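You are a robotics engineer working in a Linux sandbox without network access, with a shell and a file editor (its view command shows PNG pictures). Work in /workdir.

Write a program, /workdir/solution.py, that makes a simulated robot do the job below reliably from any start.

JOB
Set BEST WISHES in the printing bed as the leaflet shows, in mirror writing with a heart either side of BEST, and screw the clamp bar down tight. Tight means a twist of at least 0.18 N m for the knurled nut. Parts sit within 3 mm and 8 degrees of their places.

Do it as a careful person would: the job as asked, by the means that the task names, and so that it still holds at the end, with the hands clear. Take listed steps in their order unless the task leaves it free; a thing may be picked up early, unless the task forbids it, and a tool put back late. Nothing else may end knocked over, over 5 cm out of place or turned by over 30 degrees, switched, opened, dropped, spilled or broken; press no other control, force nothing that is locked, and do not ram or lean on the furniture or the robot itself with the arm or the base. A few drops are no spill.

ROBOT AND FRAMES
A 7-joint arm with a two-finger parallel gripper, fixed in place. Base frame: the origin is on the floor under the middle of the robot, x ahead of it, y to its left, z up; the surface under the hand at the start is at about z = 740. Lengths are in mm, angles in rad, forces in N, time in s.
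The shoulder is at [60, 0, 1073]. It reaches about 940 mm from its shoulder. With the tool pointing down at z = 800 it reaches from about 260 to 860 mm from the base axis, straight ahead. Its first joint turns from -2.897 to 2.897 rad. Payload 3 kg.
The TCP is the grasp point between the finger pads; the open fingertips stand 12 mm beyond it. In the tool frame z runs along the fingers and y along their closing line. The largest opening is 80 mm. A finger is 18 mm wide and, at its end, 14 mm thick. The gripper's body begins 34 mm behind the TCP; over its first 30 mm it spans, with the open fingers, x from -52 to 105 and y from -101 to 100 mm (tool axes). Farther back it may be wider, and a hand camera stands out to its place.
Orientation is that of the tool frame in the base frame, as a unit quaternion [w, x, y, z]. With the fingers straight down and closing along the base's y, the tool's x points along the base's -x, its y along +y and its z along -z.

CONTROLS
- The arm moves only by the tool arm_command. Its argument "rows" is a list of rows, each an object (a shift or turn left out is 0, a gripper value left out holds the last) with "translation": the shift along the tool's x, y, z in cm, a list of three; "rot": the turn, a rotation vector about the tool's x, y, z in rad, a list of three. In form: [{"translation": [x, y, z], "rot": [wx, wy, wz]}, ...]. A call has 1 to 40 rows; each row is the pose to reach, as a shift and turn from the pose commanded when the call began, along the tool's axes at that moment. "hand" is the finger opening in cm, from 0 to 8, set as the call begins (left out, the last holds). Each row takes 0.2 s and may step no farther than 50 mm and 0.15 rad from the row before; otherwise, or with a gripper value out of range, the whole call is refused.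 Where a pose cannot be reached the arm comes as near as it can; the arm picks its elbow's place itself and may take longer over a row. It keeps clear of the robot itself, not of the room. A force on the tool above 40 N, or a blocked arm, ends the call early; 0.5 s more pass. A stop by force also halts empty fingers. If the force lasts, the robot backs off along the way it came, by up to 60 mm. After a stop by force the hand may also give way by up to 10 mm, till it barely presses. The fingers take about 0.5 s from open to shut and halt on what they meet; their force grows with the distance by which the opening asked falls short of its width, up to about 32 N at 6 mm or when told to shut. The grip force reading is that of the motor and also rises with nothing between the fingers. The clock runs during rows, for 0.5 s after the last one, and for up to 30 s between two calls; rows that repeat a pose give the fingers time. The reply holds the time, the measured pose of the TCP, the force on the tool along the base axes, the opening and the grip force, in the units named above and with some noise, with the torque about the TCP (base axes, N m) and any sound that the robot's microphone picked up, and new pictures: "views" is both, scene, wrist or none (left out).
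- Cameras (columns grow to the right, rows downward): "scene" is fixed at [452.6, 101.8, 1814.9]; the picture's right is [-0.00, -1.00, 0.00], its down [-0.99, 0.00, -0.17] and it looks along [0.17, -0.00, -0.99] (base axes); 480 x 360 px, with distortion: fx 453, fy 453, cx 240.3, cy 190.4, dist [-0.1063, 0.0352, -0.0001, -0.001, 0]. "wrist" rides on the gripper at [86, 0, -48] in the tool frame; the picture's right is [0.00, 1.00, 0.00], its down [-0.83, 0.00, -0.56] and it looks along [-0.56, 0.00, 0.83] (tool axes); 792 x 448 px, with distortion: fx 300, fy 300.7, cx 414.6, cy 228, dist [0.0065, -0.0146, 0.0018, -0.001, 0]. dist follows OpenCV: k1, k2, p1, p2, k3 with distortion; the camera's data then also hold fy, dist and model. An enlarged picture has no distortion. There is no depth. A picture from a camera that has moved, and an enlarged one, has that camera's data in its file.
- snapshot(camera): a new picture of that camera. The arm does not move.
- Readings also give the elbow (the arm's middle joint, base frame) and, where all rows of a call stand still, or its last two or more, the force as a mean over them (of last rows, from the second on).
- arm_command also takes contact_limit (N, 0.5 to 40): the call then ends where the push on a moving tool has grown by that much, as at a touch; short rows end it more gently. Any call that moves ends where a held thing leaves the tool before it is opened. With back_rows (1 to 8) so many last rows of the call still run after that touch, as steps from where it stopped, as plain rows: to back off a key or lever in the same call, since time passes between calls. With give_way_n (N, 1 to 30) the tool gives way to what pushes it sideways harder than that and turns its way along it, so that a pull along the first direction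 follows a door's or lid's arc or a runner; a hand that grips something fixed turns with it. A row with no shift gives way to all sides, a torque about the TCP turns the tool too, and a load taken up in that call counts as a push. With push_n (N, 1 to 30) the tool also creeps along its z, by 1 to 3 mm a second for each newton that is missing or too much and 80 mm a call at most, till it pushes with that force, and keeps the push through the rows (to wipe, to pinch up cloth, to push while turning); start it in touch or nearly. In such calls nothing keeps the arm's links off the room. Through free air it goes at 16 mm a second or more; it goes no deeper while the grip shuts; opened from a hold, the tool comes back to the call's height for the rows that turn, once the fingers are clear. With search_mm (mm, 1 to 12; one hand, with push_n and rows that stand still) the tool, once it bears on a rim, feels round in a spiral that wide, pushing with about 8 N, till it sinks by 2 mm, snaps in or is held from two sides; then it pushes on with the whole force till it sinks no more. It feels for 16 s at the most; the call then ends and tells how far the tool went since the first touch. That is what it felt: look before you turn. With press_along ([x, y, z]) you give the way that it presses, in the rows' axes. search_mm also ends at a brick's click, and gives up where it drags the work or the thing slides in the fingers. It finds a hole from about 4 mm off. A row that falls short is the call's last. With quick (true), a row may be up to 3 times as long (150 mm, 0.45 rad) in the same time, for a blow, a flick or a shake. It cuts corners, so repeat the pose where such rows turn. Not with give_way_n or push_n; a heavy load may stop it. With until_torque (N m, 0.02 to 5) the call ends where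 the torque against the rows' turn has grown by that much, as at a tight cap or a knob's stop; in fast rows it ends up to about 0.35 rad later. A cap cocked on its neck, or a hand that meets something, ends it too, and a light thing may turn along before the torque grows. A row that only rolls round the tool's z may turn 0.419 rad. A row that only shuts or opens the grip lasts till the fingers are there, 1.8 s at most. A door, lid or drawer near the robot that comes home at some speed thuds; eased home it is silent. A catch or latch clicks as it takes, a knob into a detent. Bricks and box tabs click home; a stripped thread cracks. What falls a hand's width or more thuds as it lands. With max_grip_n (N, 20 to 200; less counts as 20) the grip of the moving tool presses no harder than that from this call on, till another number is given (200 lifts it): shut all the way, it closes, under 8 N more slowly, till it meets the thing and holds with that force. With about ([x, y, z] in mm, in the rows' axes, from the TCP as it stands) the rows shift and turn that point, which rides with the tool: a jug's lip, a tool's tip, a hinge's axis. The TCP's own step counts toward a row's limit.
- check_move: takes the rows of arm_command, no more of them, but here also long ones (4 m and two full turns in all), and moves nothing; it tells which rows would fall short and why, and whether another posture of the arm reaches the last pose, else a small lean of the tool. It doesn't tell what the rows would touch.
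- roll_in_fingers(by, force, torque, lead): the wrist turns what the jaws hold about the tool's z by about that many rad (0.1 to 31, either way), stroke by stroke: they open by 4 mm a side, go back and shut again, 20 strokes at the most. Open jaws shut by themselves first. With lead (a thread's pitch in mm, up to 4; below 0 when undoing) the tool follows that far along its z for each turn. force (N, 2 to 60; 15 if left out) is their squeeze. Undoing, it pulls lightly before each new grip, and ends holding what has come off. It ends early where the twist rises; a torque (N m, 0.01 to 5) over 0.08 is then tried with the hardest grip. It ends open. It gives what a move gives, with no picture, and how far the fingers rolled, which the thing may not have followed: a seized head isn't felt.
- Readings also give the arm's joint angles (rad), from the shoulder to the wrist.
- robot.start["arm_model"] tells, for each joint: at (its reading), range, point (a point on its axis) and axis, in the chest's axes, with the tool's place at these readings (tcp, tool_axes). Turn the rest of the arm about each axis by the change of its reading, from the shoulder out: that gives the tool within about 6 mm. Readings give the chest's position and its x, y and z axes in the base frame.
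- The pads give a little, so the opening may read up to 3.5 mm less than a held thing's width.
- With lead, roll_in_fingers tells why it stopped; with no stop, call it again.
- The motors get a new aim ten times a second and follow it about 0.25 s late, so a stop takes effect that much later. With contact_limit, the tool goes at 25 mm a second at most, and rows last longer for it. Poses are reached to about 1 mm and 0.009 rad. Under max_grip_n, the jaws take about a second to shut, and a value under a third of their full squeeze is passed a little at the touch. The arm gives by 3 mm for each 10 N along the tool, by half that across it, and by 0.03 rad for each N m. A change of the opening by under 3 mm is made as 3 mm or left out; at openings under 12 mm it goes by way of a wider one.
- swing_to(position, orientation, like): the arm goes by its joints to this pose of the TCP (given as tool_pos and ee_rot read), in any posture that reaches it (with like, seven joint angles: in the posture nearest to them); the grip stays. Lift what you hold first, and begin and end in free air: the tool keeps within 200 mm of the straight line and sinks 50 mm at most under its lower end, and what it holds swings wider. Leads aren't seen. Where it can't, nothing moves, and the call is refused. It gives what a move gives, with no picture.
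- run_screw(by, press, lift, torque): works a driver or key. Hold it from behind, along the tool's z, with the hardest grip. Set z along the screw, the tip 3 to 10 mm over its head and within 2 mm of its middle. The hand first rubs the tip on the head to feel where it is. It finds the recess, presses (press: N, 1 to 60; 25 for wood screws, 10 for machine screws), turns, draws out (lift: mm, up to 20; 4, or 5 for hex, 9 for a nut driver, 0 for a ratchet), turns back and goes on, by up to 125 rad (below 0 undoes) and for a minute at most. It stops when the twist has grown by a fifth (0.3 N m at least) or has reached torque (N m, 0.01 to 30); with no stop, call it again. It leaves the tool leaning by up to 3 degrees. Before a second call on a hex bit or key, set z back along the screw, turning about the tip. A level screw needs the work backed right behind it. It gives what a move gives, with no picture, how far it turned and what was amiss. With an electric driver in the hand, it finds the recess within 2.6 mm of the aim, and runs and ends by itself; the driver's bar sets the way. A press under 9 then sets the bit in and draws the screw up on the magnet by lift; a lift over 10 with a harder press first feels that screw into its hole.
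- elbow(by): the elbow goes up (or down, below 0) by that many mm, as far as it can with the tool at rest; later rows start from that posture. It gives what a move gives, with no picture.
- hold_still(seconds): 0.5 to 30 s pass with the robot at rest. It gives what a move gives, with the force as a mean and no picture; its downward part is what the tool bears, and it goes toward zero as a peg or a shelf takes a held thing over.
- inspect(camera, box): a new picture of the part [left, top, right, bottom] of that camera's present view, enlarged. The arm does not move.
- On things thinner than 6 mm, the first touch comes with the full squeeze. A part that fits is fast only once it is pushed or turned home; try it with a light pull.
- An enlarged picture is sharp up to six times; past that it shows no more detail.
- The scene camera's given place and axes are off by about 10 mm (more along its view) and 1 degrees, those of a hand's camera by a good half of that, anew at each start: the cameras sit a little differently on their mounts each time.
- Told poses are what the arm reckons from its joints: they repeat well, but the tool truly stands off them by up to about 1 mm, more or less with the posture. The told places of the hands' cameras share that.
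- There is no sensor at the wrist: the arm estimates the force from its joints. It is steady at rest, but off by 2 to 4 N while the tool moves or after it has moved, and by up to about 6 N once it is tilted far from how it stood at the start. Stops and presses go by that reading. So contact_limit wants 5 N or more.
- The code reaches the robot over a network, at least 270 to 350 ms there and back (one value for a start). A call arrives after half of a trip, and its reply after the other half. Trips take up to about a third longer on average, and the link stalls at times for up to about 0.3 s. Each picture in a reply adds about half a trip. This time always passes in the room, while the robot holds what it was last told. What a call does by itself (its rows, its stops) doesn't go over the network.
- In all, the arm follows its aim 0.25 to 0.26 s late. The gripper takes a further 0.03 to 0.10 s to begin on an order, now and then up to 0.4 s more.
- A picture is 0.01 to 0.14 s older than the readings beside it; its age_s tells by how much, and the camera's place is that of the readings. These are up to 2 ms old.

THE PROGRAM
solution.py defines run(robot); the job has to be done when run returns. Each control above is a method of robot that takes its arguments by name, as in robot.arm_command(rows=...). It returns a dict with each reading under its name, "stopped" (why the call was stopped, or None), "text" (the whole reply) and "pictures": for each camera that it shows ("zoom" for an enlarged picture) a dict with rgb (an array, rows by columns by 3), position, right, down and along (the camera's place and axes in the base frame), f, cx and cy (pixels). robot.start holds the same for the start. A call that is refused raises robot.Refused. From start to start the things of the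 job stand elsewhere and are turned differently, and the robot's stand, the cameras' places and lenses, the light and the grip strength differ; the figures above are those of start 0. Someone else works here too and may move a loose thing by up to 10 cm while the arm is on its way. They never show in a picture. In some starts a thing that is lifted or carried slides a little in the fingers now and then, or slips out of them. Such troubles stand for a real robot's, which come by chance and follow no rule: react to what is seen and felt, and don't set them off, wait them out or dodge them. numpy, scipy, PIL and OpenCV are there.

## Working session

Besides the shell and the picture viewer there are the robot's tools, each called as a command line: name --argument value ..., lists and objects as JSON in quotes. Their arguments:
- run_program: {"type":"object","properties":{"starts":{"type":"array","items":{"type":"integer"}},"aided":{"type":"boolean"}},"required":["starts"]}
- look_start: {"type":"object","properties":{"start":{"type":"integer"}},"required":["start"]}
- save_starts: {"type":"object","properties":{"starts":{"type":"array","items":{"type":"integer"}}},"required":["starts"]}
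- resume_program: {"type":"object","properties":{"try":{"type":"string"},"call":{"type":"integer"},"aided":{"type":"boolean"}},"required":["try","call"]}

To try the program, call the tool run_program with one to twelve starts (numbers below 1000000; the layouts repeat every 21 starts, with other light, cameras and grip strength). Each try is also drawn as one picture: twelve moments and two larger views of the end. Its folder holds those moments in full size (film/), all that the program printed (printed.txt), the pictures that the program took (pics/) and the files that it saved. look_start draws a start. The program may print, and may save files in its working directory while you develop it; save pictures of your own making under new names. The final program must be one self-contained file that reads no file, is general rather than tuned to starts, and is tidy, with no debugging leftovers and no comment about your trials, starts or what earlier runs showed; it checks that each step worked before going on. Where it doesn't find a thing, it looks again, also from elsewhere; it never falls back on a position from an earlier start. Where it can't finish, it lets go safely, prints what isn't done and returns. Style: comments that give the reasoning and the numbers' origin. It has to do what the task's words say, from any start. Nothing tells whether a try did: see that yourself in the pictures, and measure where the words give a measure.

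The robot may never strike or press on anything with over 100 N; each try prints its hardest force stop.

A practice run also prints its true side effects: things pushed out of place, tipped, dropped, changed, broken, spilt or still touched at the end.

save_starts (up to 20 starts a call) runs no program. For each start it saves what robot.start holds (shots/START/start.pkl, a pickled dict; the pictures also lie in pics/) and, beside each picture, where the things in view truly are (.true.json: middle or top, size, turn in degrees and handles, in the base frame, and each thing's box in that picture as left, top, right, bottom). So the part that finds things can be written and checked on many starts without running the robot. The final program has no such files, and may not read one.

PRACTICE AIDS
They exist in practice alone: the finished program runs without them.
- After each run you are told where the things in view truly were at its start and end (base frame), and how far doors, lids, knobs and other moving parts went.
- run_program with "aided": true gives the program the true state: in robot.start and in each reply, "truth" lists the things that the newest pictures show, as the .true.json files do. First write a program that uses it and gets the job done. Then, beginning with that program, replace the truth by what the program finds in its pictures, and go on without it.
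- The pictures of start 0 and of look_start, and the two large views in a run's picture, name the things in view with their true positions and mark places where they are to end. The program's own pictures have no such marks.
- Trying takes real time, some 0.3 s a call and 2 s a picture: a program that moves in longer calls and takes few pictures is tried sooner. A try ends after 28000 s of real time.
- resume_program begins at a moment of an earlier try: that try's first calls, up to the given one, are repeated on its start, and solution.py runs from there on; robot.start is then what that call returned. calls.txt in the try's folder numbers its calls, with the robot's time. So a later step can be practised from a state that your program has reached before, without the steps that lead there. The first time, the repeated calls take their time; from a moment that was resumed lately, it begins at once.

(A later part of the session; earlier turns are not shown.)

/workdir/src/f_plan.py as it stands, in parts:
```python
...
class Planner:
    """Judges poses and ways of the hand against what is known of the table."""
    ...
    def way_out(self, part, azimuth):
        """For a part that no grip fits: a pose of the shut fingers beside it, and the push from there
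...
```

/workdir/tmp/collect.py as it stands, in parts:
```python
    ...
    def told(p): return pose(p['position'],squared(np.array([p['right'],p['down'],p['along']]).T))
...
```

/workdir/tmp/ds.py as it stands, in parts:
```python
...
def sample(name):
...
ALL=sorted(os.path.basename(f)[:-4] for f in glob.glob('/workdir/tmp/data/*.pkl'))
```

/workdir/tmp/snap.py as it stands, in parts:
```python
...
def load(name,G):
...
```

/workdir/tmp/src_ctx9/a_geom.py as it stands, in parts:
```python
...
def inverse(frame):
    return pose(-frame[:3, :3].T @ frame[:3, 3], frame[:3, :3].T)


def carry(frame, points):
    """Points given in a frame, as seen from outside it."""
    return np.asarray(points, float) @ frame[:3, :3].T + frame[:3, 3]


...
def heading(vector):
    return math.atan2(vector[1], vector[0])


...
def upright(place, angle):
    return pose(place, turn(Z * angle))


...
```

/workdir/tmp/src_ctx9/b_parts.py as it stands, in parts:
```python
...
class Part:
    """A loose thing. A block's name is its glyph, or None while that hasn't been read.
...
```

```bash
cd /workdir && cat src/g_work.py; cat tmp/b2.py; cat tmp/ds.py; cat tmp/drop6.py; cat tmp/sub.py
```

```text
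# ---------------------------------------------------------------------------
# Moving about, looking, and finding out where things are.
# ---------------------------------------------------------------------------

WIDE = 80.0         # the fingers' full opening, at which they hide least


def around(place, reach):
    return place + grid((-reach, reach), (-reach, reach), (-15, 15))


def patch_of(frame, half_x, half_y, height):
    """The corners of a level rectangle about a frame's origin."""
    return carry(frame, grid((-half_x, half_x), (-half_y, half_y), [height]))


def aloof(place, others, distance):
    return all(math.dist(place[:2], other[:2]) > distance for other in others)


class Looker:
    """Takes the hand safely from pose to pose, and keeps the world up to date with its camera."""

    def __init__(self, robot):
        self.robot, self.arm, self.mount, self.world = robot, Arm(robot), Mount(), World()
        self.lens = robot.start["pictures"]["wrist"]
        self.told = inverse(self.arm.tool) @ View.of(self.lens, self.mount).told
        self.planner = Planner(self.arm.chain, self.world, self.told)
        self.bed, self.mistakes = None, []      # places where a part was taken to be, and wasn't
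        self.amiss = []                         # parts that were seated, but no longer show so
        self.load, self.grip = None, None       # the part in the fingers, and how they hold it

    # --- moving ---

    def go(self, path, gap=None, **options):
        """Runs a path, with the fingers set to gap mm. Gives the reason of a stop, or None."""
        stop = self.arm.run(path, **options, **({} if gap is None else {"hand": gap / 10}))
        note("   stop", stop[:75], self.arm.reply["force"]) if stop and "torque grew" not in stop else None  #DEV
        if self.load:
            self.load.frame = self.arm.tool @ inverse(self.grip.hold)
            if "left the tool" in (stop or "") or self.arm.gap < (self.grip.width or 12) - 5:
                name, self.load = self.load.name, None
                raise Setback(f"the {name} has left the fingers")
        return stop

    def level_elbow(self):
        """The elbow sinks sideways as the hand turns; raised, it gives the planned postures."""
        arm = self.arm
        if abs(arm.joints[2]) > 0.4:
            was = arm.joints[2]  #DEV
            planned = arm.chain.solve([arm.aim])[0][0]
            now, best = arm.chain.forward([arm.joints, planned])[1][:, 3, 2]
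            if best > now + 5:
                arm.restart(self.robot.elbow(by=0.9 * (best - now)))
            note("   elbow %.2f -> %.2f" % (was, arm.joints[2]), round(best - now), arm.reply["stopped"]) if abs(arm.joints[2]) > 0.6 else None  #DEV

    def travel(self, goal, gap=None):
        """Goes to a pose over all that lies about, if need be by way of one nearer to the robot."""
        distance, angle = apart(self.arm.aim, goal)
        if distance < 15 and angle < 0.2:
            path = between(self.arm.aim, goal)
        else:
            self.level_elbow()
            path = self.way_to(goal, gap)
        if path is None:
            toward = heading(goal[:3, 3])
            halfway = self.way_to(downward(480 * level(toward) + Z * (MAT_TOP + 220), toward), gap)
            note("   detour", halfway is not None)  #DEV
            if halfway and not self.go(halfway, gap):
                self.level_elbow()
                path = self.way_to(goal, gap)
        stop = self.go(path, gap) if path else "there is no free way"
        if stop:
            raise Setback(f"the hand didn't get to {goal[:3, 3].round()}: {stop}")

    def way_to(self, goal, gap):
        load = self.load and (self.load, self.grip.hold)
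        return self.planner.route(self.arm.aim, self.arm.joints, goal, gap or self.arm.gap, load)

    # --- looking ---

    def picture(self, points):
        """An enlarged picture of the part of the hand camera's view that holds the points.
        It is sharp up to six times, so it spans a sixth of the view or more."""
        lens, size = self.lens, np.array(self.lens["rgb"].shape[1::-1])
        seen = carry(inverse(self.arm.tool @ self.told @ self.mount.shift), points)
        pixels = seen[:, :2] / np.maximum(seen[:, 2:], 20) * lens["f"] + (lens["cx"], lens["cy"])
        low, high = pixels.min(axis=0).clip(0, size), pixels.max(axis=0).clip(0, size)
        sides = size * np.clip(((high - low) / size).max(), 0.17, 1)
        corner = ((low + high - sides) / 2).clip(0, size - sides)
        edges = [int(edge) for edge in (*corner, *(corner + sides))]
        picture = self.robot.inspect(camera="wrist", box=edges)["pictures"]["zoom"]
        view = View.of(picture, self.mount)
        self.arm.tool = view.told @ inverse(self.told)
        if self.load:
            self.load.frame = self.arm.tool @ inverse(self.grip.hold)
        return view.but([(hand_shape(self.arm.gap + 2), self.arm.tool)])    # the pads give

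    def look(self, points, distance, azimuth, slant, low=0.15):
        """A picture of the points from that distance, looking along the azimuth and slant rad off
        the vertical, or as nearly so as the arm can. They show low rad below the picture's middle,
        out of the fingers' way."""
        middle, camera = points.mean(axis=0), self.told @ self.mount.shift
        tilt = math.acos(camera[2, 2])
        changes = sorted(grid((0, -0.4, 0.4, -0.8, 0.8), (0, 0.15, -0.15, 0.3, -0.3, 0.5)),
                         key=lambda change: abs(change) @ (1, 2))
        tools, back = [], inverse(self.world.leaflet)
        for way, lean in np.array(changes) + (azimuth, slant):
            axes = turn(Z * way) @ turn(-Y * (lean + low - tilt)) @ DOWN
            eye = middle - distance * (level(way) * math.sin(lean) - Z * math.cos(lean))
            if LEAFLET.cast(carry(back, eye), carry(back, middle[None]))[0][0] > 0.98:
                tools.append(pose(eye - axes @ camera[:3, 3], axes))
        room = self.planner.gauge(self.load)
        easy = self.planner.efforts(room, tools, [WIDE] * len(tools), least=20) < 1.5
        if not easy.any():
            raise Setback(f"there is no view of {middle.round()}")
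        self.travel(tools[easy.argmax()], None if self.load else WIDE)
        return self.picture(points)

    def look_round(self, points, distance):
        """Yields pictures of the points from up to four sides."""
        for turned in (0.3, -1.3, 1.7, 3.0):
            with contextlib.suppress(Setback):
                yield self.look(points, distance, heading(points.mean(axis=0)) + turned, 0.5)

    @property
    def ahead(self):
        """The azimuth from the mat's near edge to its far one."""
        return heading(self.world.mat[:3, 1])

    def overview(self, turned=0.0):
        """A picture of the whole mat and its surroundings."""
        return self.look(patch_of(self.world.mat, 560, 260, 0), 480, self.ahead + turned, 0.45)

    # --- the mat, the bed and the camera's mount ---

    def get_bearings(self):
        """Finds the mat, which tells where the leaflet stands, and then the bed."""
        world, pictures = self.world, self.robot.start["pictures"]
        found = find_mat([View.of(picture, self.mount) for picture in pictures.values()])
        for azimuth in (0, 0.8, -0.8, 1.6, -1.6):
            if not found:       # from this height the hand clears the leaflet, wherever that stands
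                goal = downward(430 * level(azimuth) + Z * 1150, azimuth)
                self.go(between(self.arm.aim, goal), WIDE, views="wrist")
                found = find_mat([View.of(self.arm.reply["pictures"]["wrist"], self.mount)])
        if not found:
            raise Setback("the mat is nowhere to be seen")
        world.mat, views = found[0], []
        for turned in (0, 0.5, -0.5):
            views.append(self.overview(turned))
            world.mat, sides = find_mat(views) or found
            if np.allclose(sides, 2 * MAT_HALF, atol=40) and self.calibrate(views[-1]):
                self.planner = Planner(self.arm.chain, world, self.told @ self.mount.shift)
                world.mat, sides = find_mat(views, 2) or found
                note("mat", world.mat[:3, 3], np.degrees(self.ahead), sides)  #DEV
                return
        raise Setback("the printing bed is nowhere to be seen")

    def sight_bed(self, frame):
        """Pictures of the bed from five sides, and where its corners lie in each of them. While
        the mount isn't known, it may seem 30 mm aside, 10 mm higher or lower, and turned."""
        views, corners = [], []
        guesses = [nudged(frame, (0, 0, rise, 0, 0, angle))
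                   for rise, angle in grid((-10, 0, 10), (-0.03, 0, 0.03))]
        for turned, slant, low in ((0, 0.55, 0.25), (-1.5, 0.35, 0.15), (0, 0.1, 0.2),
                                   (1.5, 0.6, 0.15), (2.6, 0.2, 0.25)):
            try:
                points = patch_of(frame, 125, 70, PLATE)
                view = self.look(points, 290, self.ahead + turned, slant, low)
            except Setback:
                continue
            alone = fit([view], BED, search(view, BED, guesses, 30, 1.5)[0][1], 6, loose(20, 0.03))
            if support([view], BED, alone) > SEEN:
                views.append(view)
                corners.append(view.project(carry(alone, BED.corners)))
        return views, corners

    def calibrate(self, overview):
        """Finds the bed and the camera's mount together, and tells whether that worked: pictures
        from all round agree on one bed, flat on the mat, only with the mount as it truly is."""
        self.mount.shift = np.eye(4)
        rough = self.world.find_bed(overview)[1]
        rough = fit([overview], BED, rough, 6, loose((20, 20, 8), (0.01, 0.01, 0.2)))
        views, corners = self.sight_bed(rough)
        if len(views) < 4:
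            return False

        def misses(unknown):
            self.mount.shift = nudged(np.eye(4), unknown[:6])
            points = carry(upright((*unknown[6:8], MAT_TOP), unknown[8]), BED.corners)
            return np.ravel([view.project(points) - seen for view, seen in zip(views, corners)])

        first = [*[0] * 6, *rough[:2, 3], heading(rough[:3, 0])]
        best = least_squares(misses, first, loss="soft_l1", x_scale="jac").x
        self.mount.shift = nudged(np.eye(4), best[:6])
        frame = fit(views, BED, upright((*best[6:8], MAT_TOP), best[8]), 2,
                    loose((9, 9, 0.3), (0.002, 0.002, 0.1)), calibrate=True)
        note("calibrated", np.array([support([view], BED, frame) for view in views]), frame[:3, 3], difference(self.mount.shift, np.eye(4)) * [1, 1, 1, 1e3, 1e3, 1e3])  #DEV
        if min(support([view], BED, frame) for view in views) > SEEN:
            self.bed = Part("bed", frame)
            self.world.parts = [self.bed]
        return self.bed is not None

    def follow_bed(self, view, frame, reach):
        """Fits the bed near a pose, and tells whether it is there. Its pockets repeat, so a fit
        that strays beyond reach can't be trusted."""
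        world, bed, was = self.world, self.bed, self.bed.frame
        world.shift(bed, frame)
        view = view.but(world.covers(bed))
        found = world.refit([view], BED, frame, reach)
        score = support([view], BED, found)
        there = score > SEEN and apart(found, frame)[0] < reach
        note("   bed %.2f" % score, (inverse(was) @ found)[:3, 3], "%.1f deg" % np.degrees(turn_vector(inverse(was) @ found)[2]), "" if there else "LOST")  #DEV
        world.shift(bed, found if there else was)
        return there

    def locate_bed(self):
        """Finds the bed where it last was, or else anew; gives a close picture of it."""
        frame = self.bed.frame
        for attempt, turned in enumerate((0, 0, 0.6, -0.6)):
            if attempt:
                frame = self.world.find_bed(self.overview(turned))[1]
                frame = frame if frame[:3, 0] @ self.bed.frame[:3, 0] > 0 else frame @ HALF_TURN
            view = self.look(patch_of(frame, 135, 80, 20), 270, self.ahead + turned, 0.3, 0.25)
            guesses = [nudged(frame, (0, 0, 0, 0, 0, angle)) for angle in span(-0.12, 0.12, 0.015)]
            hidden = view.but([(self.load.solid, self.load.frame)] if self.load else [])
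            if self.follow_bed(view, search(hidden, BED, guesses, 30, 1.2, -Z)[0][1], 4):
                return view
        raise Setback("the printing bed can't be found")

    # --- the loose parts ---

    def survey(self, turned, needed):
        """Finds the loose parts anew, from twelve pictures that overlap. While one of the needed
        names is missing, what these leave unexplained gets a close look, from the mat outward, and
        then the bed does."""
        world, views, examined = self.world, [], []

        def missing():
            return any(len(world.named(name)) < needed.count(name) for name in needed)

        for row, y in enumerate((-270, -65, 140)):
            for x in (-390, -130, 130, 390)[::(-1) ** row]:
                points = patch_of(world.mat @ pose((x, y, 0)), 195, 125, 10)
                try:
                    views.append(self.look(points, 380, self.ahead + turned, 0.15, 0.22))
                except Setback as setback:
                    print(f"Setback: {setback}")
        world.strangers = []
        world.map_cloth(views)
        if "bar" in needed:
            self.locate_bar(views)
        for view in views:
            places = world.unexplained(view)
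            self.notice(view, [place for place in places if aloof(place, self.mistakes, 20)])
        places = [place for view in views for place in world.unexplained(view)
                  if not self.over_bed(place)]
        for place in sorted(places, key=lambda place: max(world.off_mat(place), 0)):
            if missing() and aloof(place, examined, 25) and aloof(place, world.small_ones(), 15):
                examined.append(place)
                self.examine(place)
        if any(self.over_bed(bar.middle) for bar in world.named("bar")):
            # The blocks that a fallen bar hides count as seated till it is off them.
            world.parts += [part for part in self.amiss if part.shape is BLOCK]
        elif missing():
            self.search_bed()
        note("found", " ".join("%s(%.0f,%.0f)" % (part.name, *part.middle[:2]) for part in world.parts if not part.seat), "strangers", np.array(world.strangers))  #DEV

    def over_bed(self, place):
        return (abs(carry(inverse(self.bed.frame), place)) < BED.corners.max(axis=0))[:2].all()

    def notice(self, view, places):
        """Adds the parts that stand upright at these places, in full view."""
        world = self.world
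        for place in places:
            if view.shows(around(place, 20)).all() and aloof(place, world.small_ones(), 20):
                part = None if self.over_bed(place) else world.standing_at(view, place)
                if part and part.name:
                    world.parts.append(part)

    def locate_bar(self, views):
        """The bar may lie aslant over the mat's edge or on other things. Pictures are added from
        side after side, till they agree on a pose."""
        rough, closer = self.world.find_bar(views), []
        tilts = grid(span(-0.6, 0.6, 0.15), span(-0.225, 0.225, 0.075), (-0.05, 0, 0.05))
        for view in self.look_round(patch_of(rough, 130, 55, 8), 295) if rough is not None else ():
            closer.append(view.but([(LEAFLET, self.world.leaflet)]))
            if len(closer) > 1:
                frames = [rough @ pose(10 * Z, turn(tilt)) for tilt in tilts]
                found = search_space(closer, BAR, frames, 40, 2)[:3]
                frames = [fit(closer, BAR, frame, 6, loose(9, 0.3)) for _, frame in found]
                score, part = best_of(closer, BAR, frames)
                note("bar %.2f" % score, part.middle, part.frame[2, :3])  #DEV
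                if score > 0.5:
                    self.world.parts.append(part)
                    return

    def examine(self, place):
        """Close looks at something that a survey couldn't explain. The first tells whether it is
        nothing, or stands upright; together with the others it shows what lies there."""
        world, views = self.world, []
        for view in self.look_round(around(place, 55), 215):
            if not views:
                near, count = world.unexplained_near(view, place, 35, 50), len(world.parts)
                self.notice(view, near)
                note("  examine", place, len(near), [p.name for p in world.parts[count:]])  #DEV
                if not near or len(world.parts) > count:
                    return
            views.append(view)
        if len(views) > 1:
            cells = place + grid(*[span(-24, 24, 4)] * 3)
            part = world.lying_at(views, next(world.busiest(views, cells)))
            if part:
                return world.parts.append(part)
        if BED.distance(carry(inverse(self.bed.frame), place[None]))[0] > 25:
            world.strangers.append(place)

    def search_bed(self):
        """Finds what has fallen on the bed. Seated parts that show amiss may just be hidden by it,
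        so they are taken to be there at first; if nothing is found, they are looked for."""
        world, frame = self.world, self.bed.frame
        views = list(self.look_round(patch_of(frame, 125, 70, 20), 250))
        cells = carry(frame, grid(span(-125, 125, 4), span(-70, 70, 4), span(8, 56, 4)))
        known, found = world.parts, None
        if len(views) > 1:
            world.parts = known + self.amiss
            for place in world.busiest(views, cells):
                found = found or world.lying_at(views, place)
            world.parts = known
            for part in self.amiss:
                found = found or world.lying_at(views, part.middle)
        if found:
            world.parts.append(found)
from dev import *
import snap
job=snap.load('039_start2627_582',globals()); w,pl=job.world,job.planner
nut=Part('nut',upright((750.1,23.3,756.5),0)); w.parts.append(nut)
print(carry(inverse(job.bed.frame),nut.middle))
m=pl.way_out(nut); print(m and (carry(inverse(job.bed.frame),m[0][:3,3]), m[1]@job.bed.frame[:3,:3]))
exec(open('/workdir/tmp/dev.py').read())
def note(*a): pass
def sample(name):
    e=pickle.load(open(f'/workdir/tmp/data/{name}.pkl','rb'))
    vs=[]
    for (n,way,cam,f,c,tool,gap),png in zip(e['views'],e['png']):
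        rgb=cv2.imdecode(np.frombuffer(png,np.uint8),1)[:,:,::-1]
        v=View(rgb.astype(np.float32)+12,cam,f,c,Mount(),[(hand_shape(gap+2),tool)]); v.way=way; vs.append(v)
    w=World(e['mat']); w.parts=[]
    for n,f,s in e['known']:
        p=Part(n,f); p.seat=s or None; w.parts.append(p)
    bed=w.parts[0]
    e['before']=[Part(n,bed.frame@f) for n,f in e['before']]
    e['fallen']=[Part(n,f) for n,f in e['fallen']]
    # the parts that fell, as against formerly seated ones
    e['new']=[p for p in e['fallen'] if all(math.dist(p.middle,q.middle)>9 for q in e['before'])]
    return w,vs,e
ALL=sorted(os.path.basename(f)[:-4] for f in glob.glob('/workdir/tmp/data/*.pkl'))


_Job = Job
class Job(_Job):
    """many deliberate drops over the bed, each followed by four pictures of the bed"""
    def __init__(self, robot):
        super().__init__(robot)
        self.rng = np.random.default_rng(int(abs(robot.start["tool_pos"][0] * 1000 + robot.start["tool_pos"][1] * 10)) + SEED)
        self.drops = [n for n in range(12) if self.rng.random() < (0.1 if n < 3 else 0.3)] + [13, 13, 14, 14]
        self.stuck = 0

    def take_stock(self, turned):
        n = len(self.world.seated)
        self.stuck = self.stuck + 1 if n <= getattr(self, "best", -1) else 0
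        self.best = max(n, getattr(self, "best", -1))
        if self.stuck > 7:
            raise SystemError("stuck")
        return super().take_stock(turned)

    def set_in(self, seat, place):
        n = len(self.world.seated)
        if n in self.drops:
            self.drops.remove(n); self.stuck = 0
            goal = above(self.bed.frame @ place @ self.grip.hold)
            spot = carry(self.bed.frame, (self.rng.uniform(-90, 90), self.rng.uniform(-50, 45), 0))
            if self.load.shape is BLOCK and self.rng.random() < 0.4:
                spot = carry(self.bed.frame, place[:3, 3] + (self.rng.uniform(-12, 12), self.rng.uniform(-12, 12), 0))
            if self.load.shape is BAR:
                spot = carry(self.bed.frame, (self.rng.uniform(-40, 40), self.rng.uniform(-60, 0), 0))
                goal = nudged(goal, (0, 0, 0, 0, 0, self.rng.uniform(-0.3, 0.3)))
            frame = goal @ inverse(self.grip.hold)
            goal = shifted(goal, (spot - frame[:3, 3]) * (1, 1, 0))
            goal[2, 3] += MAT_TOP + 50 - carry(frame, self.load.solid.corners)[:, 2].min()
            way = level(self.rng.uniform(0, 6.28)) * self.rng.uniform(2, 20)
            self.travel(shifted(goal, -1.5 * way))
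            name, self.load = self.load.name, None
            self.go([shifted(goal, k * way) for k in (-0.5, 0.5, 1.5)], self.arm.gap + 8)
            self.go([above(self.arm.aim, 15)])
            note("DROP", name, n, carry(inverse(self.bed.frame), spot))
            raise Setback(f"test drop of {name}")
        return super().set_in(seat, place)
SEED = 0
def sub(p,*pairs):
    p='/workdir/src/'+p; s=open(p).read()
    for a,b in pairs:
        if isinstance(a,tuple):
            i=s.index(a[0]); j=s.index(a[1],i) if a[1] else len(s); s=s[:i]+b+s[j:]; continue
        assert s.count(a)==1,(p,a,s.count(a))
        s=s.replace(a,b)
    open(p,'w').write(s)
```

```bash
cd /workdir && cat src/e_world.py
```

```text
# ---------------------------------------------------------------------------
# What is known of the table, and recognising things on it.
# ---------------------------------------------------------------------------

SEEN = 0.38         # a part in a picture scores 0.4 to 0.7; anything else stays under a third


def ratios(colours):
    """Logs of green over red and of green over blue."""
    logs = np.log(colours)
    return logs[..., 1] - logs[..., 0], logs[..., 1] - logs[..., 2]


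def green(over_red, over_blue):
    """The mat's colour. Its logs are 0.33 and 0.20, which the light's cast shifts by up to 0.1. The
    teal shirt beside it is 0.2 bluer, so the line between the two goes by the mat as it shows."""
    tinted = (over_red > 0.18) & (over_blue > 0.03)
    return tinted & (over_blue > np.median(over_blue[tinted]) - 0.12) if tinted.any() else tinted


def blobs(mask, least):
    """The masks of the patches that are at least so many cells wide, the largest first."""
    solid = cv2.morphologyEx(mask.astype(np.uint8), cv2.MORPH_OPEN, np.ones((least, least)))
    _, labels, stats, _ = cv2.connectedComponentsWithStats(solid)
    return [labels == k + 1 for k in np.argsort(-stats[1:, cv2.CC_STAT_AREA])]


def colour_map(views, cells, test):
    """Which cells of a level grid pass a test of their colour in any of the views."""
    passed = np.zeros(cells.shape[:2], bool)
    for view in views:
        shown = view.shows(cells.reshape(-1, 3)).reshape(passed.shape)
        passed[shown] |= test(*ratios(view.pick(view.project(cells))[shown]))
    return passed


def level_grid(xs, ys, height):
    return grid(xs, ys, [height]).reshape(len(xs), len(ys), 3)


def rectangle(points):
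    """Frame (x along its length, y away from the robot) and sides of the box round points."""
    middle, sides, angle = cv2.minAreaRect(points[:, :2].astype(np.float32))
    angle = math.radians(angle if sides[0] > sides[1] else angle + 90)
    frame = upright([*middle, points[0, 2]], angle)
    return (frame if frame[:2, 1] @ middle > 0 else frame @ HALF_TURN), sorted(sides)[::-1]


def find_mat(views, step=5):
    """The frame and sides of the largest green patch within reach, on a grid of that step; or None.
    The bed and the bar may cut the mat in two, so patches that fit within its size are joined."""
    cells = level_grid(np.arange(-300, 1200, step), np.arange(-1100, 1100, step), MAT_TOP)
    mat = np.zeros(cells.shape[:2], bool)
    for patch in blobs(colour_map(views, cells, green), 15 // step):
        fits = np.less(rectangle(cells[mat | patch])[1], 2 * MAT_HALF + 40).all()
        if patch.sum() * step ** 2 > 120 ** 2 and (fits or not mat.any()):
            mat |= patch
    return rectangle(cells[mat]) if mat.any() else None


def all_attitudes(shape):
    """Rotations about 15 degrees apart, without those that a shape's symmetry repeats."""
    heights = np.linspace(1, -1, 170)       # a spiral over the sphere, by the golden angle
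    poles = [turn(Z * 2.39996 * k) @ turn(Y * math.acos(h)) for k, h in enumerate(heights)]
    spins = [0] if shape is NUT else np.arange(12) * math.pi / 12
    return [pole @ turn(Z * spin) for pole in poles for spin in spins]


def centred(shape, middle, axes):
    return pose(middle - axes @ shape.middle, axes)


def distinct(found, count):
    """The first poses of a search that differ in more than their spin by half a turn."""
    kept = []
    for _, frame in found:
        if all(min(apart(frame, other)[1], apart(frame @ HALF_TURN, other)[1]) > 0.35
               for other in kept):
            kept.append(frame)
            if len(kept) == count:
                break
    return kept


def judge(views, shape, frame, trust=0.0):
    """How well the pictures show that shape at that pose, and the part it would be. A block is
    named if no other glyph comes near, and turned round if its glyph agrees better that way by
    more than the share trust."""
    score = support(views, shape, frame)
    if shape is not BLOCK:
        return score, Part(next(name for name in SHAPES if SHAPES[name] is shape), frame)
    errors, (top, sides) = misprint(views, frame)
    best, second = np.argsort(errors.min(axis=1))[:2]
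    error = errors[best].min()
    read = (top > 60 or sides > 90) and errors[second].min() > 1.25 * error + 0.004 / len(views)
    turned = errors[best, 0] > (1 + trust) * errors[best, 1] + trust / 100
    part = Part(list(GLYPHS)[best] if read else None, frame @ HALF_TURN if turned else frame)
    part.dbg = score, error, errors[second].min(), errors[best].max() - error, top, sides  #DEV
    return score - 3 * error, part


def best_of(views, shape, frames):
    """The best (score, part) among some poses of a shape."""
    return max((judge(views, shape, frame) for frame in frames), key=lambda guess: guess[0])


class World:
    """The mat, the leaflet, the loose parts and, as outlines, whatever else lies about."""

    def __init__(self, mat=None):
        self.mat, self.parts, self.cloth, self.strangers = mat, [], [], []

    @property
    def leaflet(self):
        return self.mat @ LEAFLET_ON_MAT

    @property
    def seated(self):
        return [part for part in self.parts if part.seat]

    def named(self, name):
        return [part for part in self.parts if part.name == name and not part.seat]

    def small_ones(self):
        """The middles of the blocks and nuts."""
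        return [part.middle for part in self.parts if part.shape in (BLOCK, NUT)]

    def off_mat(self, points):
        """How far beyond the mat's edges points lie; below 0 within them."""
        return (abs(carry(inverse(self.mat), points)[..., :2]) - MAT_HALF).max(axis=-1)

    def floor(self, points, margin=0.0):
        """Height of the mat or the table under points; margin widens the mat."""
        return np.where(self.off_mat(points) < margin, MAT_TOP, MAT_TOP - MAT_THICK)

    def has_room(self, part, slack):
        """Whether a part at its pose keeps out of the floor and the other parts, within slack mm.
        A nut is too thin for that test to tell it from a known one; their middles do."""
        points = carry(part.frame, np.vstack([part.shape.wire, part.shape.middle]))
        new = all(math.dist(part.middle, middle) > 12 for middle in self.small_ones())
        return new and self.clearance(points).min() > -slack

    def clearance(self, points):
        """How far each point keeps from the floor and all that is known to stand on it."""
        rooms = [solid.distance(carry(inverse(frame), points)) for solid, frame in self.covers()]
        return np.min([*rooms, points[:, 2] - self.floor(points, margin=-5)], axis=0)

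    def covers(self, *but):
        return [(LEAFLET, self.leaflet)] + [(p.solid, p.frame) for p in self.parts if p not in but]

    def obstacles(self, *but):
        """Points on everything that stands on the table. The cloth counts as 40 mm high, and a
        thing that wasn't recognised as a cube that would hold a block."""
        points = [carry(part.frame, part.solid.wire) for part in self.parts if part not in but]
        points += [place + grid(*[(-18, -6, 6, 18)] * 3) for place in self.strangers]
        points += [patch[::3] + Z * 27 for patch in self.cloth]
        return np.vstack([carry(self.mat, MAT.wire[MAT.wire[:, 2] > -1]), *points])

    def on_mat(self, *but):
        """Those of the obstacles' points that lie above the mat's top."""
        points = self.obstacles(*but)
        return points[points[:, 2] > MAT_TOP + 1]

    def from_walls(self, points):
        """How far the points keep from the leaflet, and from the wall that it leans on, less the
        3 mm by which their place may be off."""
        points = carry(inverse(self.leaflet), points)
        return min(LEAFLET.distance(points).min(), LEAFLET_DEEP - points[:, 1].max()) - 3

    def shift(self, part, frame):
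        """Notes a part's new pose; what sits in the bed goes along with it."""
        if part.shape is BED:
            for rider in self.seated:
                rider.frame = frame @ inverse(part.frame) @ rider.frame
        part.frame = frame

    # --- finding the large things ---

    def map_cloth(self, views):
        """The folded shirt beside the mat: green or teal patches off the mat."""
        cells = carry(self.mat, level_grid(np.arange(-750, 750, 5), np.arange(-420, 330, 5), 5))
        teal = colour_map(views, cells, lambda red, blue: (red > 0.08) & (blue > -0.2))
        off = self.off_mat(cells) >= 15
        self.cloth = [cells[patch] for patch in blobs(teal & off, 3) if patch.sum() > 60]

    def find_bed(self, view):
        """The bed anywhere on or beside the mat, with its y away from the robot."""
        view, found = view.but([(LEAFLET, self.leaflet)]), []
        for x in (-330, -110, 110, 330):
            frames = [self.mat @ upright((x, -40, 0), a) for a in span(-1.55, 1.55, 0.07)]
            found += search(view, BED, frames, 170, 2.5, -Z)[:1]
        return max(found, key=lambda entry: entry[0])

    def find_bar(self, views):
        """Where the largest blue patch lies, and along which way; or None. The bar's logs are
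        0.44 and -0.51, and it covers 580 cells."""
        cells = carry(self.mat, level_grid(np.arange(-650, 650, 4), np.arange(-480, 330, 4), 3))
        views = [view.but([(LEAFLET, self.leaflet)]) for view in views]
        mask = colour_map(views, cells, lambda red, blue: (red > 0.25) & (blue < -0.25))
        patches = blobs(mask, 3)
        return rectangle(cells[patches[0]])[0] if patches and patches[0].sum() > 150 else None

    # --- finding the small things ---

    def beyond_known(self, view):
        """The view without the edges of known things. Of the flat ones only the edges are left
        out, as something may lie on them. Edges amid green are shadows on the mat."""
        mask = np.zeros(view.image.shape[:2], np.uint8)

        def fill(points):
            if (carry(inverse(view.camera), points)[:, 2] > 5).all():
                hull = cv2.convexHull(view.project(points).astype(np.int32))
                cv2.fillConvexPoly(mask, hull, 1)

        over_red, over_blue = ratios(view.blurred(0))
        wood = cv2.dilate(np.uint8(over_blue - over_red > 0.3), np.ones((13, 13)))
        for shape, frame in [(MAT, self.mat)] + self.covers():
            if shape in (MAT, BED, BAR):    # the bed is grey: where wood shows, a block hides it
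                for column, row in visible_edges(view, shape, frame, 1.0)[1].astype(int):
                    mask[row, column] |= shape is not BED or not wood[row, column]
            elif shape is LEAFLET:
                widened = shape.corners[:, None] + grid((-4, 4), (-4, 4), [0])
                fill(carry(frame, widened.reshape(-1, 3)))
            else:
                fill(carry(frame, shape.corners))
        for patch in self.cloth:
            rim = patch[cv2.convexHull(patch[:, :2].astype(np.float32), returnPoints=False)[:, 0]]
            fill((rim[:, None] + grid((-15, 15), (-15, 15), (-13, 25))).reshape(-1, 3))
        coarse = view.rays()[::4, ::4]
        far = view.eye + 3 * (coarse.reshape(-1, 3) - view.eye)
        hand = ~view.shows(far, border=-9).reshape(coarse.shape[:2])
        mask |= cv2.dilate(cv2.resize(hand.astype(np.uint8), mask.shape[::-1]), np.ones((15, 15)))
        width = int(4 * view.mat_scale) | 1
        bare = cv2.erode(green(over_red, over_blue).astype(np.uint8), np.ones((7, 7)))
        view = view.but(self.covers())
        view.heeded = np.float32(1 - (cv2.dilate(mask, np.ones((width, width))) | bare))
        return view

    def unexplained(self, view):
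        """Places where the view shows something unknown: on the mat, or on the table up to 170 mm
        beside it, 240 mm before it and back to the wall."""
        places = spots(self.beyond_known(view), MAT_TOP + 15)
        x, y, _ = carry(inverse(self.mat), places).T
        return places[(abs(x) < 600) & (y > -410) & (y < 300)]

    def unexplained_near(self, view, place, reach, shown):
        """Those within reach of a place, from a cutting that shows so much round it."""
        places = self.unexplained(view.aimed(place, shown, 0.7))
        return [other for other in places if math.dist(other, place) < reach]

    def may_hold(self, points):
        """Which of the points could be the middle of an unknown part: that lies 7 to 20 mm off
        whatever it rests on, and not in the hollow under the bar."""
        return (abs(self.clearance(points) - 13) < 10) & (self.clearance(points + 7.5 * Z) > 0)

    def busiest(self, views, cells):
        """The three cells, a block's length apart, at which all views show most that is unknown."""
        cells, total = cells[self.may_hold(cells)], 0
        for view in views:
            busy = busyness(self.beyond_known(view))
            rows, columns = view.project(cells)[:, ::-1].astype(int).T
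            pixels = np.ravel_multi_index((rows, columns), busy.shape, mode="clip")
            total += np.sqrt(busy.take(pixels).clip(0))     # so that no one view decides
        for _ in range(3):
            best = cells[total.argmax()]
            yield best
            total[np.linalg.norm((cells - best)[:, :2], axis=1) < 30] = 0

    def refit(self, views, shape, frame, reach):
        """The fit near a pose. One picture tells little of the distance, so a part that lies flat
        on the floor within the errors of a fit (3 mm for a block, 4.5 for the bar) is held to that,
        and any other to about the height and the tilt that it had."""
        up = np.round(frame[2, :3])
        tilt = np.cross(frame[:3, :3] @ up, Z)
        flat = centred(shape, carry(frame, shape.middle), turn(tilt) @ frame[:3, :3])
        low = flat[2, 3] if up[2] > 0 else carry(flat, shape.corners)[:, 2].min()
        drop = low - self.floor(carry(flat, shape.middle))
        lies_flat = abs(up).sum() == 1 and np.linalg.norm(tilt) * shape.radius < 2.2
        if lies_flat and abs(drop) < 2.7 + shape.radius / 60:
            known = loose((9, 9, 0.15), (0.003, 0.003, 0.3))
            return fit(views, shape, shifted(flat, -drop * Z), reach, known)
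        return fit(views, shape, frame, reach, loose((5, 5, 0.7), 0.05))

    def standing_at(self, view, place):
        """The block or nut that stands upright on the floor near the place, or None."""
        view, guesses = view.but(self.covers()), []
        for shape, angles, count in (BLOCK, np.arange(24) * math.pi / 24, 2), (NUT, [0], 1):
            middle = view.on_level(view.project(place), self.floor(place) + shape.middle[2])
            frames = [centred(shape, middle, turn(Z * angle)) for angle in angles]
            for frame in distinct(search(view, shape, frames, 14, 1.0, -Z), count):
                frame[2, 3] = self.floor(frame[:3, 3])
                guesses.append(judge([view], shape, self.refit([view], shape, frame, 2)))
        # A nut on the floor scores over 0.6, its round outline laid on a block up to 0.45.
        guesses = [(score, part) for score, part in guesses if part.shape is BLOCK or score > 0.5]
        # What stands on the bed or the bar fits nearly as well sunk into it; a small slack tells.
        return self.likeliest(guesses, SEEN, 1.5)

    def lying_at(self, views, place):
        """The block or nut near the place, in any attitude and at any height, or None."""
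        covered, guesses = [view.but(self.covers()) for view in views], []
        for shape, count in (BLOCK, 12), (NUT, 6):
            frames = [centred(shape, place, axes) for axes in all_attitudes(shape)]
            found = search_space(views, shape, frames, 24, 1.3, lambda by: self.may_hold(place + by))
            for frame in distinct(found, count):
                guesses.append(judge(covered, shape, fit(covered, shape, frame, 3, loose(5, 0.2))))
        note("   lying", place, ["%.2f%s" % (s, "" if self.has_room(p, 4) else "x") for s, p in sorted(guesses, key=lambda g: -g[0])[:4]])  #DEV
        # The best of thousands of poses has to do better than a single fit.
        part = self.likeliest(guesses, SEEN + 0.06, 4)
        if part:
            part.frame = self.refit(covered, part.shape, part.frame, 2)
            note("    ->", part.name, part.middle, part.frame[2, :3])  #DEV
        return part

    def likeliest(self, guesses, least, slack):
        """Of (score, part) guesses, the best part that scores enough and has room, or None."""
        ranked = sorted(guesses, key=lambda guess: -guess[0])
        return next((part for score, part in ranked
                     if score > least and self.has_room(part, slack)), None)
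```

```bash
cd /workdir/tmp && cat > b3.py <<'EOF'
from ds import *
import snap,time
job=snap.load('039_start2627_582',globals()); w,pl=job.world,job.planner
nut=Part('nut',upright((750.1,23.3,756.5),0)); w.parts.append(nut)
print(carry(inverse(job.bed.frame),nut.middle))
t=time.time()
m=pl.way_out(nut,heading(job.bed.frame[:3,0])); print(m and (carry(inverse(job.bed.frame),m[0][:3,3]), m[1]@job.bed.frame[:3,:3]),time.time()-t)
cam=job.told@job.mount.shift
for name in ALL:
    w,vs,e=sample(name)
    if len(e['new'])!=1: continue
    bed=w.parts[0]; p=e['new'][0]
    rel=carry(inverse(bed.frame),p.middle)
    if abs(rel[0])>115 or abs(rel[1])>60: continue
    w.parts=[bed]+e['before']+[p]
    pl=Planner(job.arm.chain,w,cam)
    t=time.time()
    m=pl.way_out(p,heading(bed.frame[:3,0]))
    print(name,p.name,len(e['before']),rel,p.frame[2,:3], m and (carry(inverse(bed.frame),m[0][:3,3]), m[1]@bed.frame[:3,:3]),'%.1fs'%(time.time()-t))
EOF
python3 b3.py
```

```text
[77.23 34.24 15.42]
(array([56.61, 57.95, 31.43]), array([ 4.62, -1.91, -0.  ])) 0.9143614768981934
2227_0072 B 1 [-43.     1.78  20.4 ] [ 0.89  0.44 -0.05] (array([-16.22,   1.78,  34.54]), array([-10.  ,   0.  ,   0.01])) 0.0s
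2227_0145 E 2 [72.2  10.3  20.83] [-0.89 -0.44 -0.08] (array([ 49.55, -12.37,  35.47]), array([31.82, 31.82, -0.05])) 0.0s
2227_0203 S 3 [ 14.82 -33.99  26.44] [ 0.01 -0.87  0.5 ] (array([ 14.85, -56.04,  43.1 ]), array([ 0., 10., -0.])) 0.0s
2227_0259 T 4 [-78.91 -25.13  23.22] [ 0. -0.  1.] (array([-62.18,  -8.41,  40.24]), array([-17.68, -17.68,   0.03])) 0.0s
2227_0316 heart 5 [ 4.18 -1.82 20.52] [-0.9   0.43 -0.06] (array([31.99, -1.81, 34.74]), array([-60.  ,   0.  ,   0.09])) 0.0s
2227_0387 W 6 [51.82  5.09 24.69] [ 0.01 -0.97  0.26] (array([31.86,  5.08, 38.2 ]), array([20.  ,  0.  , -0.02])) 0.1s
2227_0428 W 6 [ 34.73 -16.13  33.24] [ 0.01 -0.    1.  ] None 0.0s
2227_0489 I 7 [  1.76 -35.57  25.92] [1. 0. 0.] None 0.0s
2227_0532 I 7 [49.92 -3.91 19.86] [ 0.01  0.98 -0.2 ] (array([16.35, 10.01, 36.12]), array([ 9.24, -3.83, -0.01])) 0.0s
2227_0664 S 8 [-16.98 -30.05  26.04] [-1.    0.01  0.02] (array([  2.12, -49.14,  34.8 ]), array([-3.54,  3.54,  0.  ])) 0.1s
2227_0682 S 8 [-16.97 -29.95  25.85] [-1.    0.01  0.02] (array([  2.13, -49.03,  34.64]), array([-3.54,  3.54,  0.  ])) 0.1s
2227_0701 S 8 [-16.58 -30.31  25.79] [-1.    0.01  0.02] (array([  2.5 , -49.38,  34.55]), array([-3.54,  3.54,  0.  ])) 0.1s
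2227_0720 S 8 [-16.83 -30.14  25.79] [-1.    0.01  0.02] (array([  2.26, -49.22,  34.52]), array([-3.54,  3.54,  0.  ])) 0.1s
2227_0773 S 8 [-16.77 -29.92  26.1 ] [ 1.   -0.    0.02] (array([  2.29, -48.97,  34.91]), array([-3.54,  3.54,  0.  ])) 0.1s
2227_0892 S 8 [ 37.91 -35.86  54.69] [0.13 0.04 0.99] None 0.0s
2227_0988 H 9 [-63.54  -6.02  21.48] [ 0.78  0.62 -0.11] (array([-33.11,   4.59,  37.89]), array([-42.43, -42.43,   0.07])) 0.1s
2227_1150 E 10 [ -3.78 -27.81  54.79] [ 0.   -0.01  1.  ] None 0.0s
2227_1260 S 11 [76.87 21.73 21.44] [ 0.95 -0.07 -0.29] (array([57.24,  2.08, 34.78]), array([31.82, 31.82, -0.06])) 0.0s
2227_1318 S 11 [-62.42   0.01  20.52] [ 0.9  -0.44 -0.07] (array([-76.46,  33.97,  34.94]), array([ 1.91, -4.62, -0.  ])) 0.0s
2227_1390 bar 12 [13.44 -6.64 39.91] [-0.06  0.5   0.86] (array([114.49,  -6.64,  53.76]), array([-60.  ,  -0.  ,   0.06])) 0.0s
2227_1508 nut 13 [41.59 14.   40.19] [ 0.13 -0.02  0.99] (array([19.53, 23.15, 54.9 ]), array([ 41.57, -17.22,  -0.04])) 0.1s
2227_1577 nut 13 [ 42.39 -13.62  39.86] [ 0.14 -0.14  0.98] (array([ 19.26, -23.22,  55.32]), array([41.57, 17.22, -0.05])) 0.1s
2227_1787 nut 14 [59.78 11.91 35.71] [-0.11  0.99 -0.01] (array([44.81, -3.06, 54.76]), array([35.36, 35.36, -0.06])) 0.1s
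2227_1807 nut 14 [62.78 18.66 35.4 ] [ 0.29  0.96 -0.01] (array([46.88,  2.75, 54.55]), array([31.82, 31.82, -0.06])) 0.1s
2233_0145 B 1 [-44.74  -7.13  22.67] [0.81 0.   0.58] (array([-20.51, -17.15,  39.43]), array([-9.24,  3.83,  0.01])) 0.0s
2233_0162 B 1 [-44.53  -6.92  22.26] [0.81 0.   0.58] (array([-20.27, -16.96,  38.99]), array([-9.24,  3.83,  0.01])) 0.0s
2233_0215 B 1 [-90.81  36.06  23.13] [-0.01  0.01  1.  ] (array([-69.97,  27.44,  40.28]), array([-18.48,   7.65,   0.01])) 0.0s
2233_0377 E 2 [-15.59  21.38  32.51] [-0.01 -0.    1.  ] None 0.0s
2233_0434 S 3 [-9.29 39.82 24.2 ] [ 0.02 -0.95  0.31] (array([-9.28,  5.3 , 38.54]), array([ 0.,  5., -0.])) 0.0s
2233_0546 heart 5 [ 56.22 -26.98  32.31] [ 0. -0.  1.] None 0.0s
2233_0709 W 6 [ 96.94 -36.71  22.42] [ 0. -0.  1.] (array([ 96.96, -15.87,  39.48]), array([-0., -5.,  0.])) 0.0s
2233_0782 I 7 [ 46.11 -38.74  54.46] [-0.    0.01  1.  ] None 0.0s
2233_0876 S 8 [  4.07 -44.64  27.76] [-0.02 -0.95 -0.31] (array([ 25.72, -58.64,  45.26]), array([-60.  ,   0.  ,   0.04])) 0.1s
2233_0916 S 8 [  0.28 -38.45  32.44] [-0.01 -0.    1.  ] (array([ 20.55, -58.7 ,  49.51]), array([-10.61,  10.61,   0.  ])) 0.1s
2233_0987 H 9 [-49.51  -0.7   23.38] [ 0.  0. -1.] (array([-20.6 ,  -3.88,  38.44]), array([-55.43, -22.96,   0.04])) 0.1s
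2233_1004 H 9 [-49.56  -0.41  23.48] [ 0.01  0.   -1.  ] (array([-20.64,  -3.58,  38.56]), array([-55.43, -22.96,   0.04])) 0.1s
2233_1021 H 9 [-49.19  -0.8   23.15] [ 0.  0. -1.] (array([-24.44, -11.05,  38.2 ]), array([-27.72,  11.48,   0.01])) 0.1s
2233_1039 H 9 [-49.35  -0.43  23.06] [ 0.01  0.   -1.  ] (array([-20.45,  -3.61,  38.1 ]), array([-55.43, -22.96,   0.04])) 0.1s
2233_1088 H 9 [-49.15  -0.61  23.25] [ 0.01 -0.   -1.  ] (array([-20.31,  -3.82,  38.33]), array([-55.43, -22.96,   0.02])) 0.1s
2233_1133 H 9 [-49.47  -0.5   23.02] [ 0.  0. -1.] (array([-20.55,  -3.67,  38.1 ]), array([-55.43, -22.96,   0.03])) 0.1s
2233_1179 H 9 [-49.73  -0.56  22.88] [ 0.    0.01 -1.  ] (array([-20.79,  -3.73,  37.97]), array([-55.43, -22.96,   0.05])) 0.1s
```

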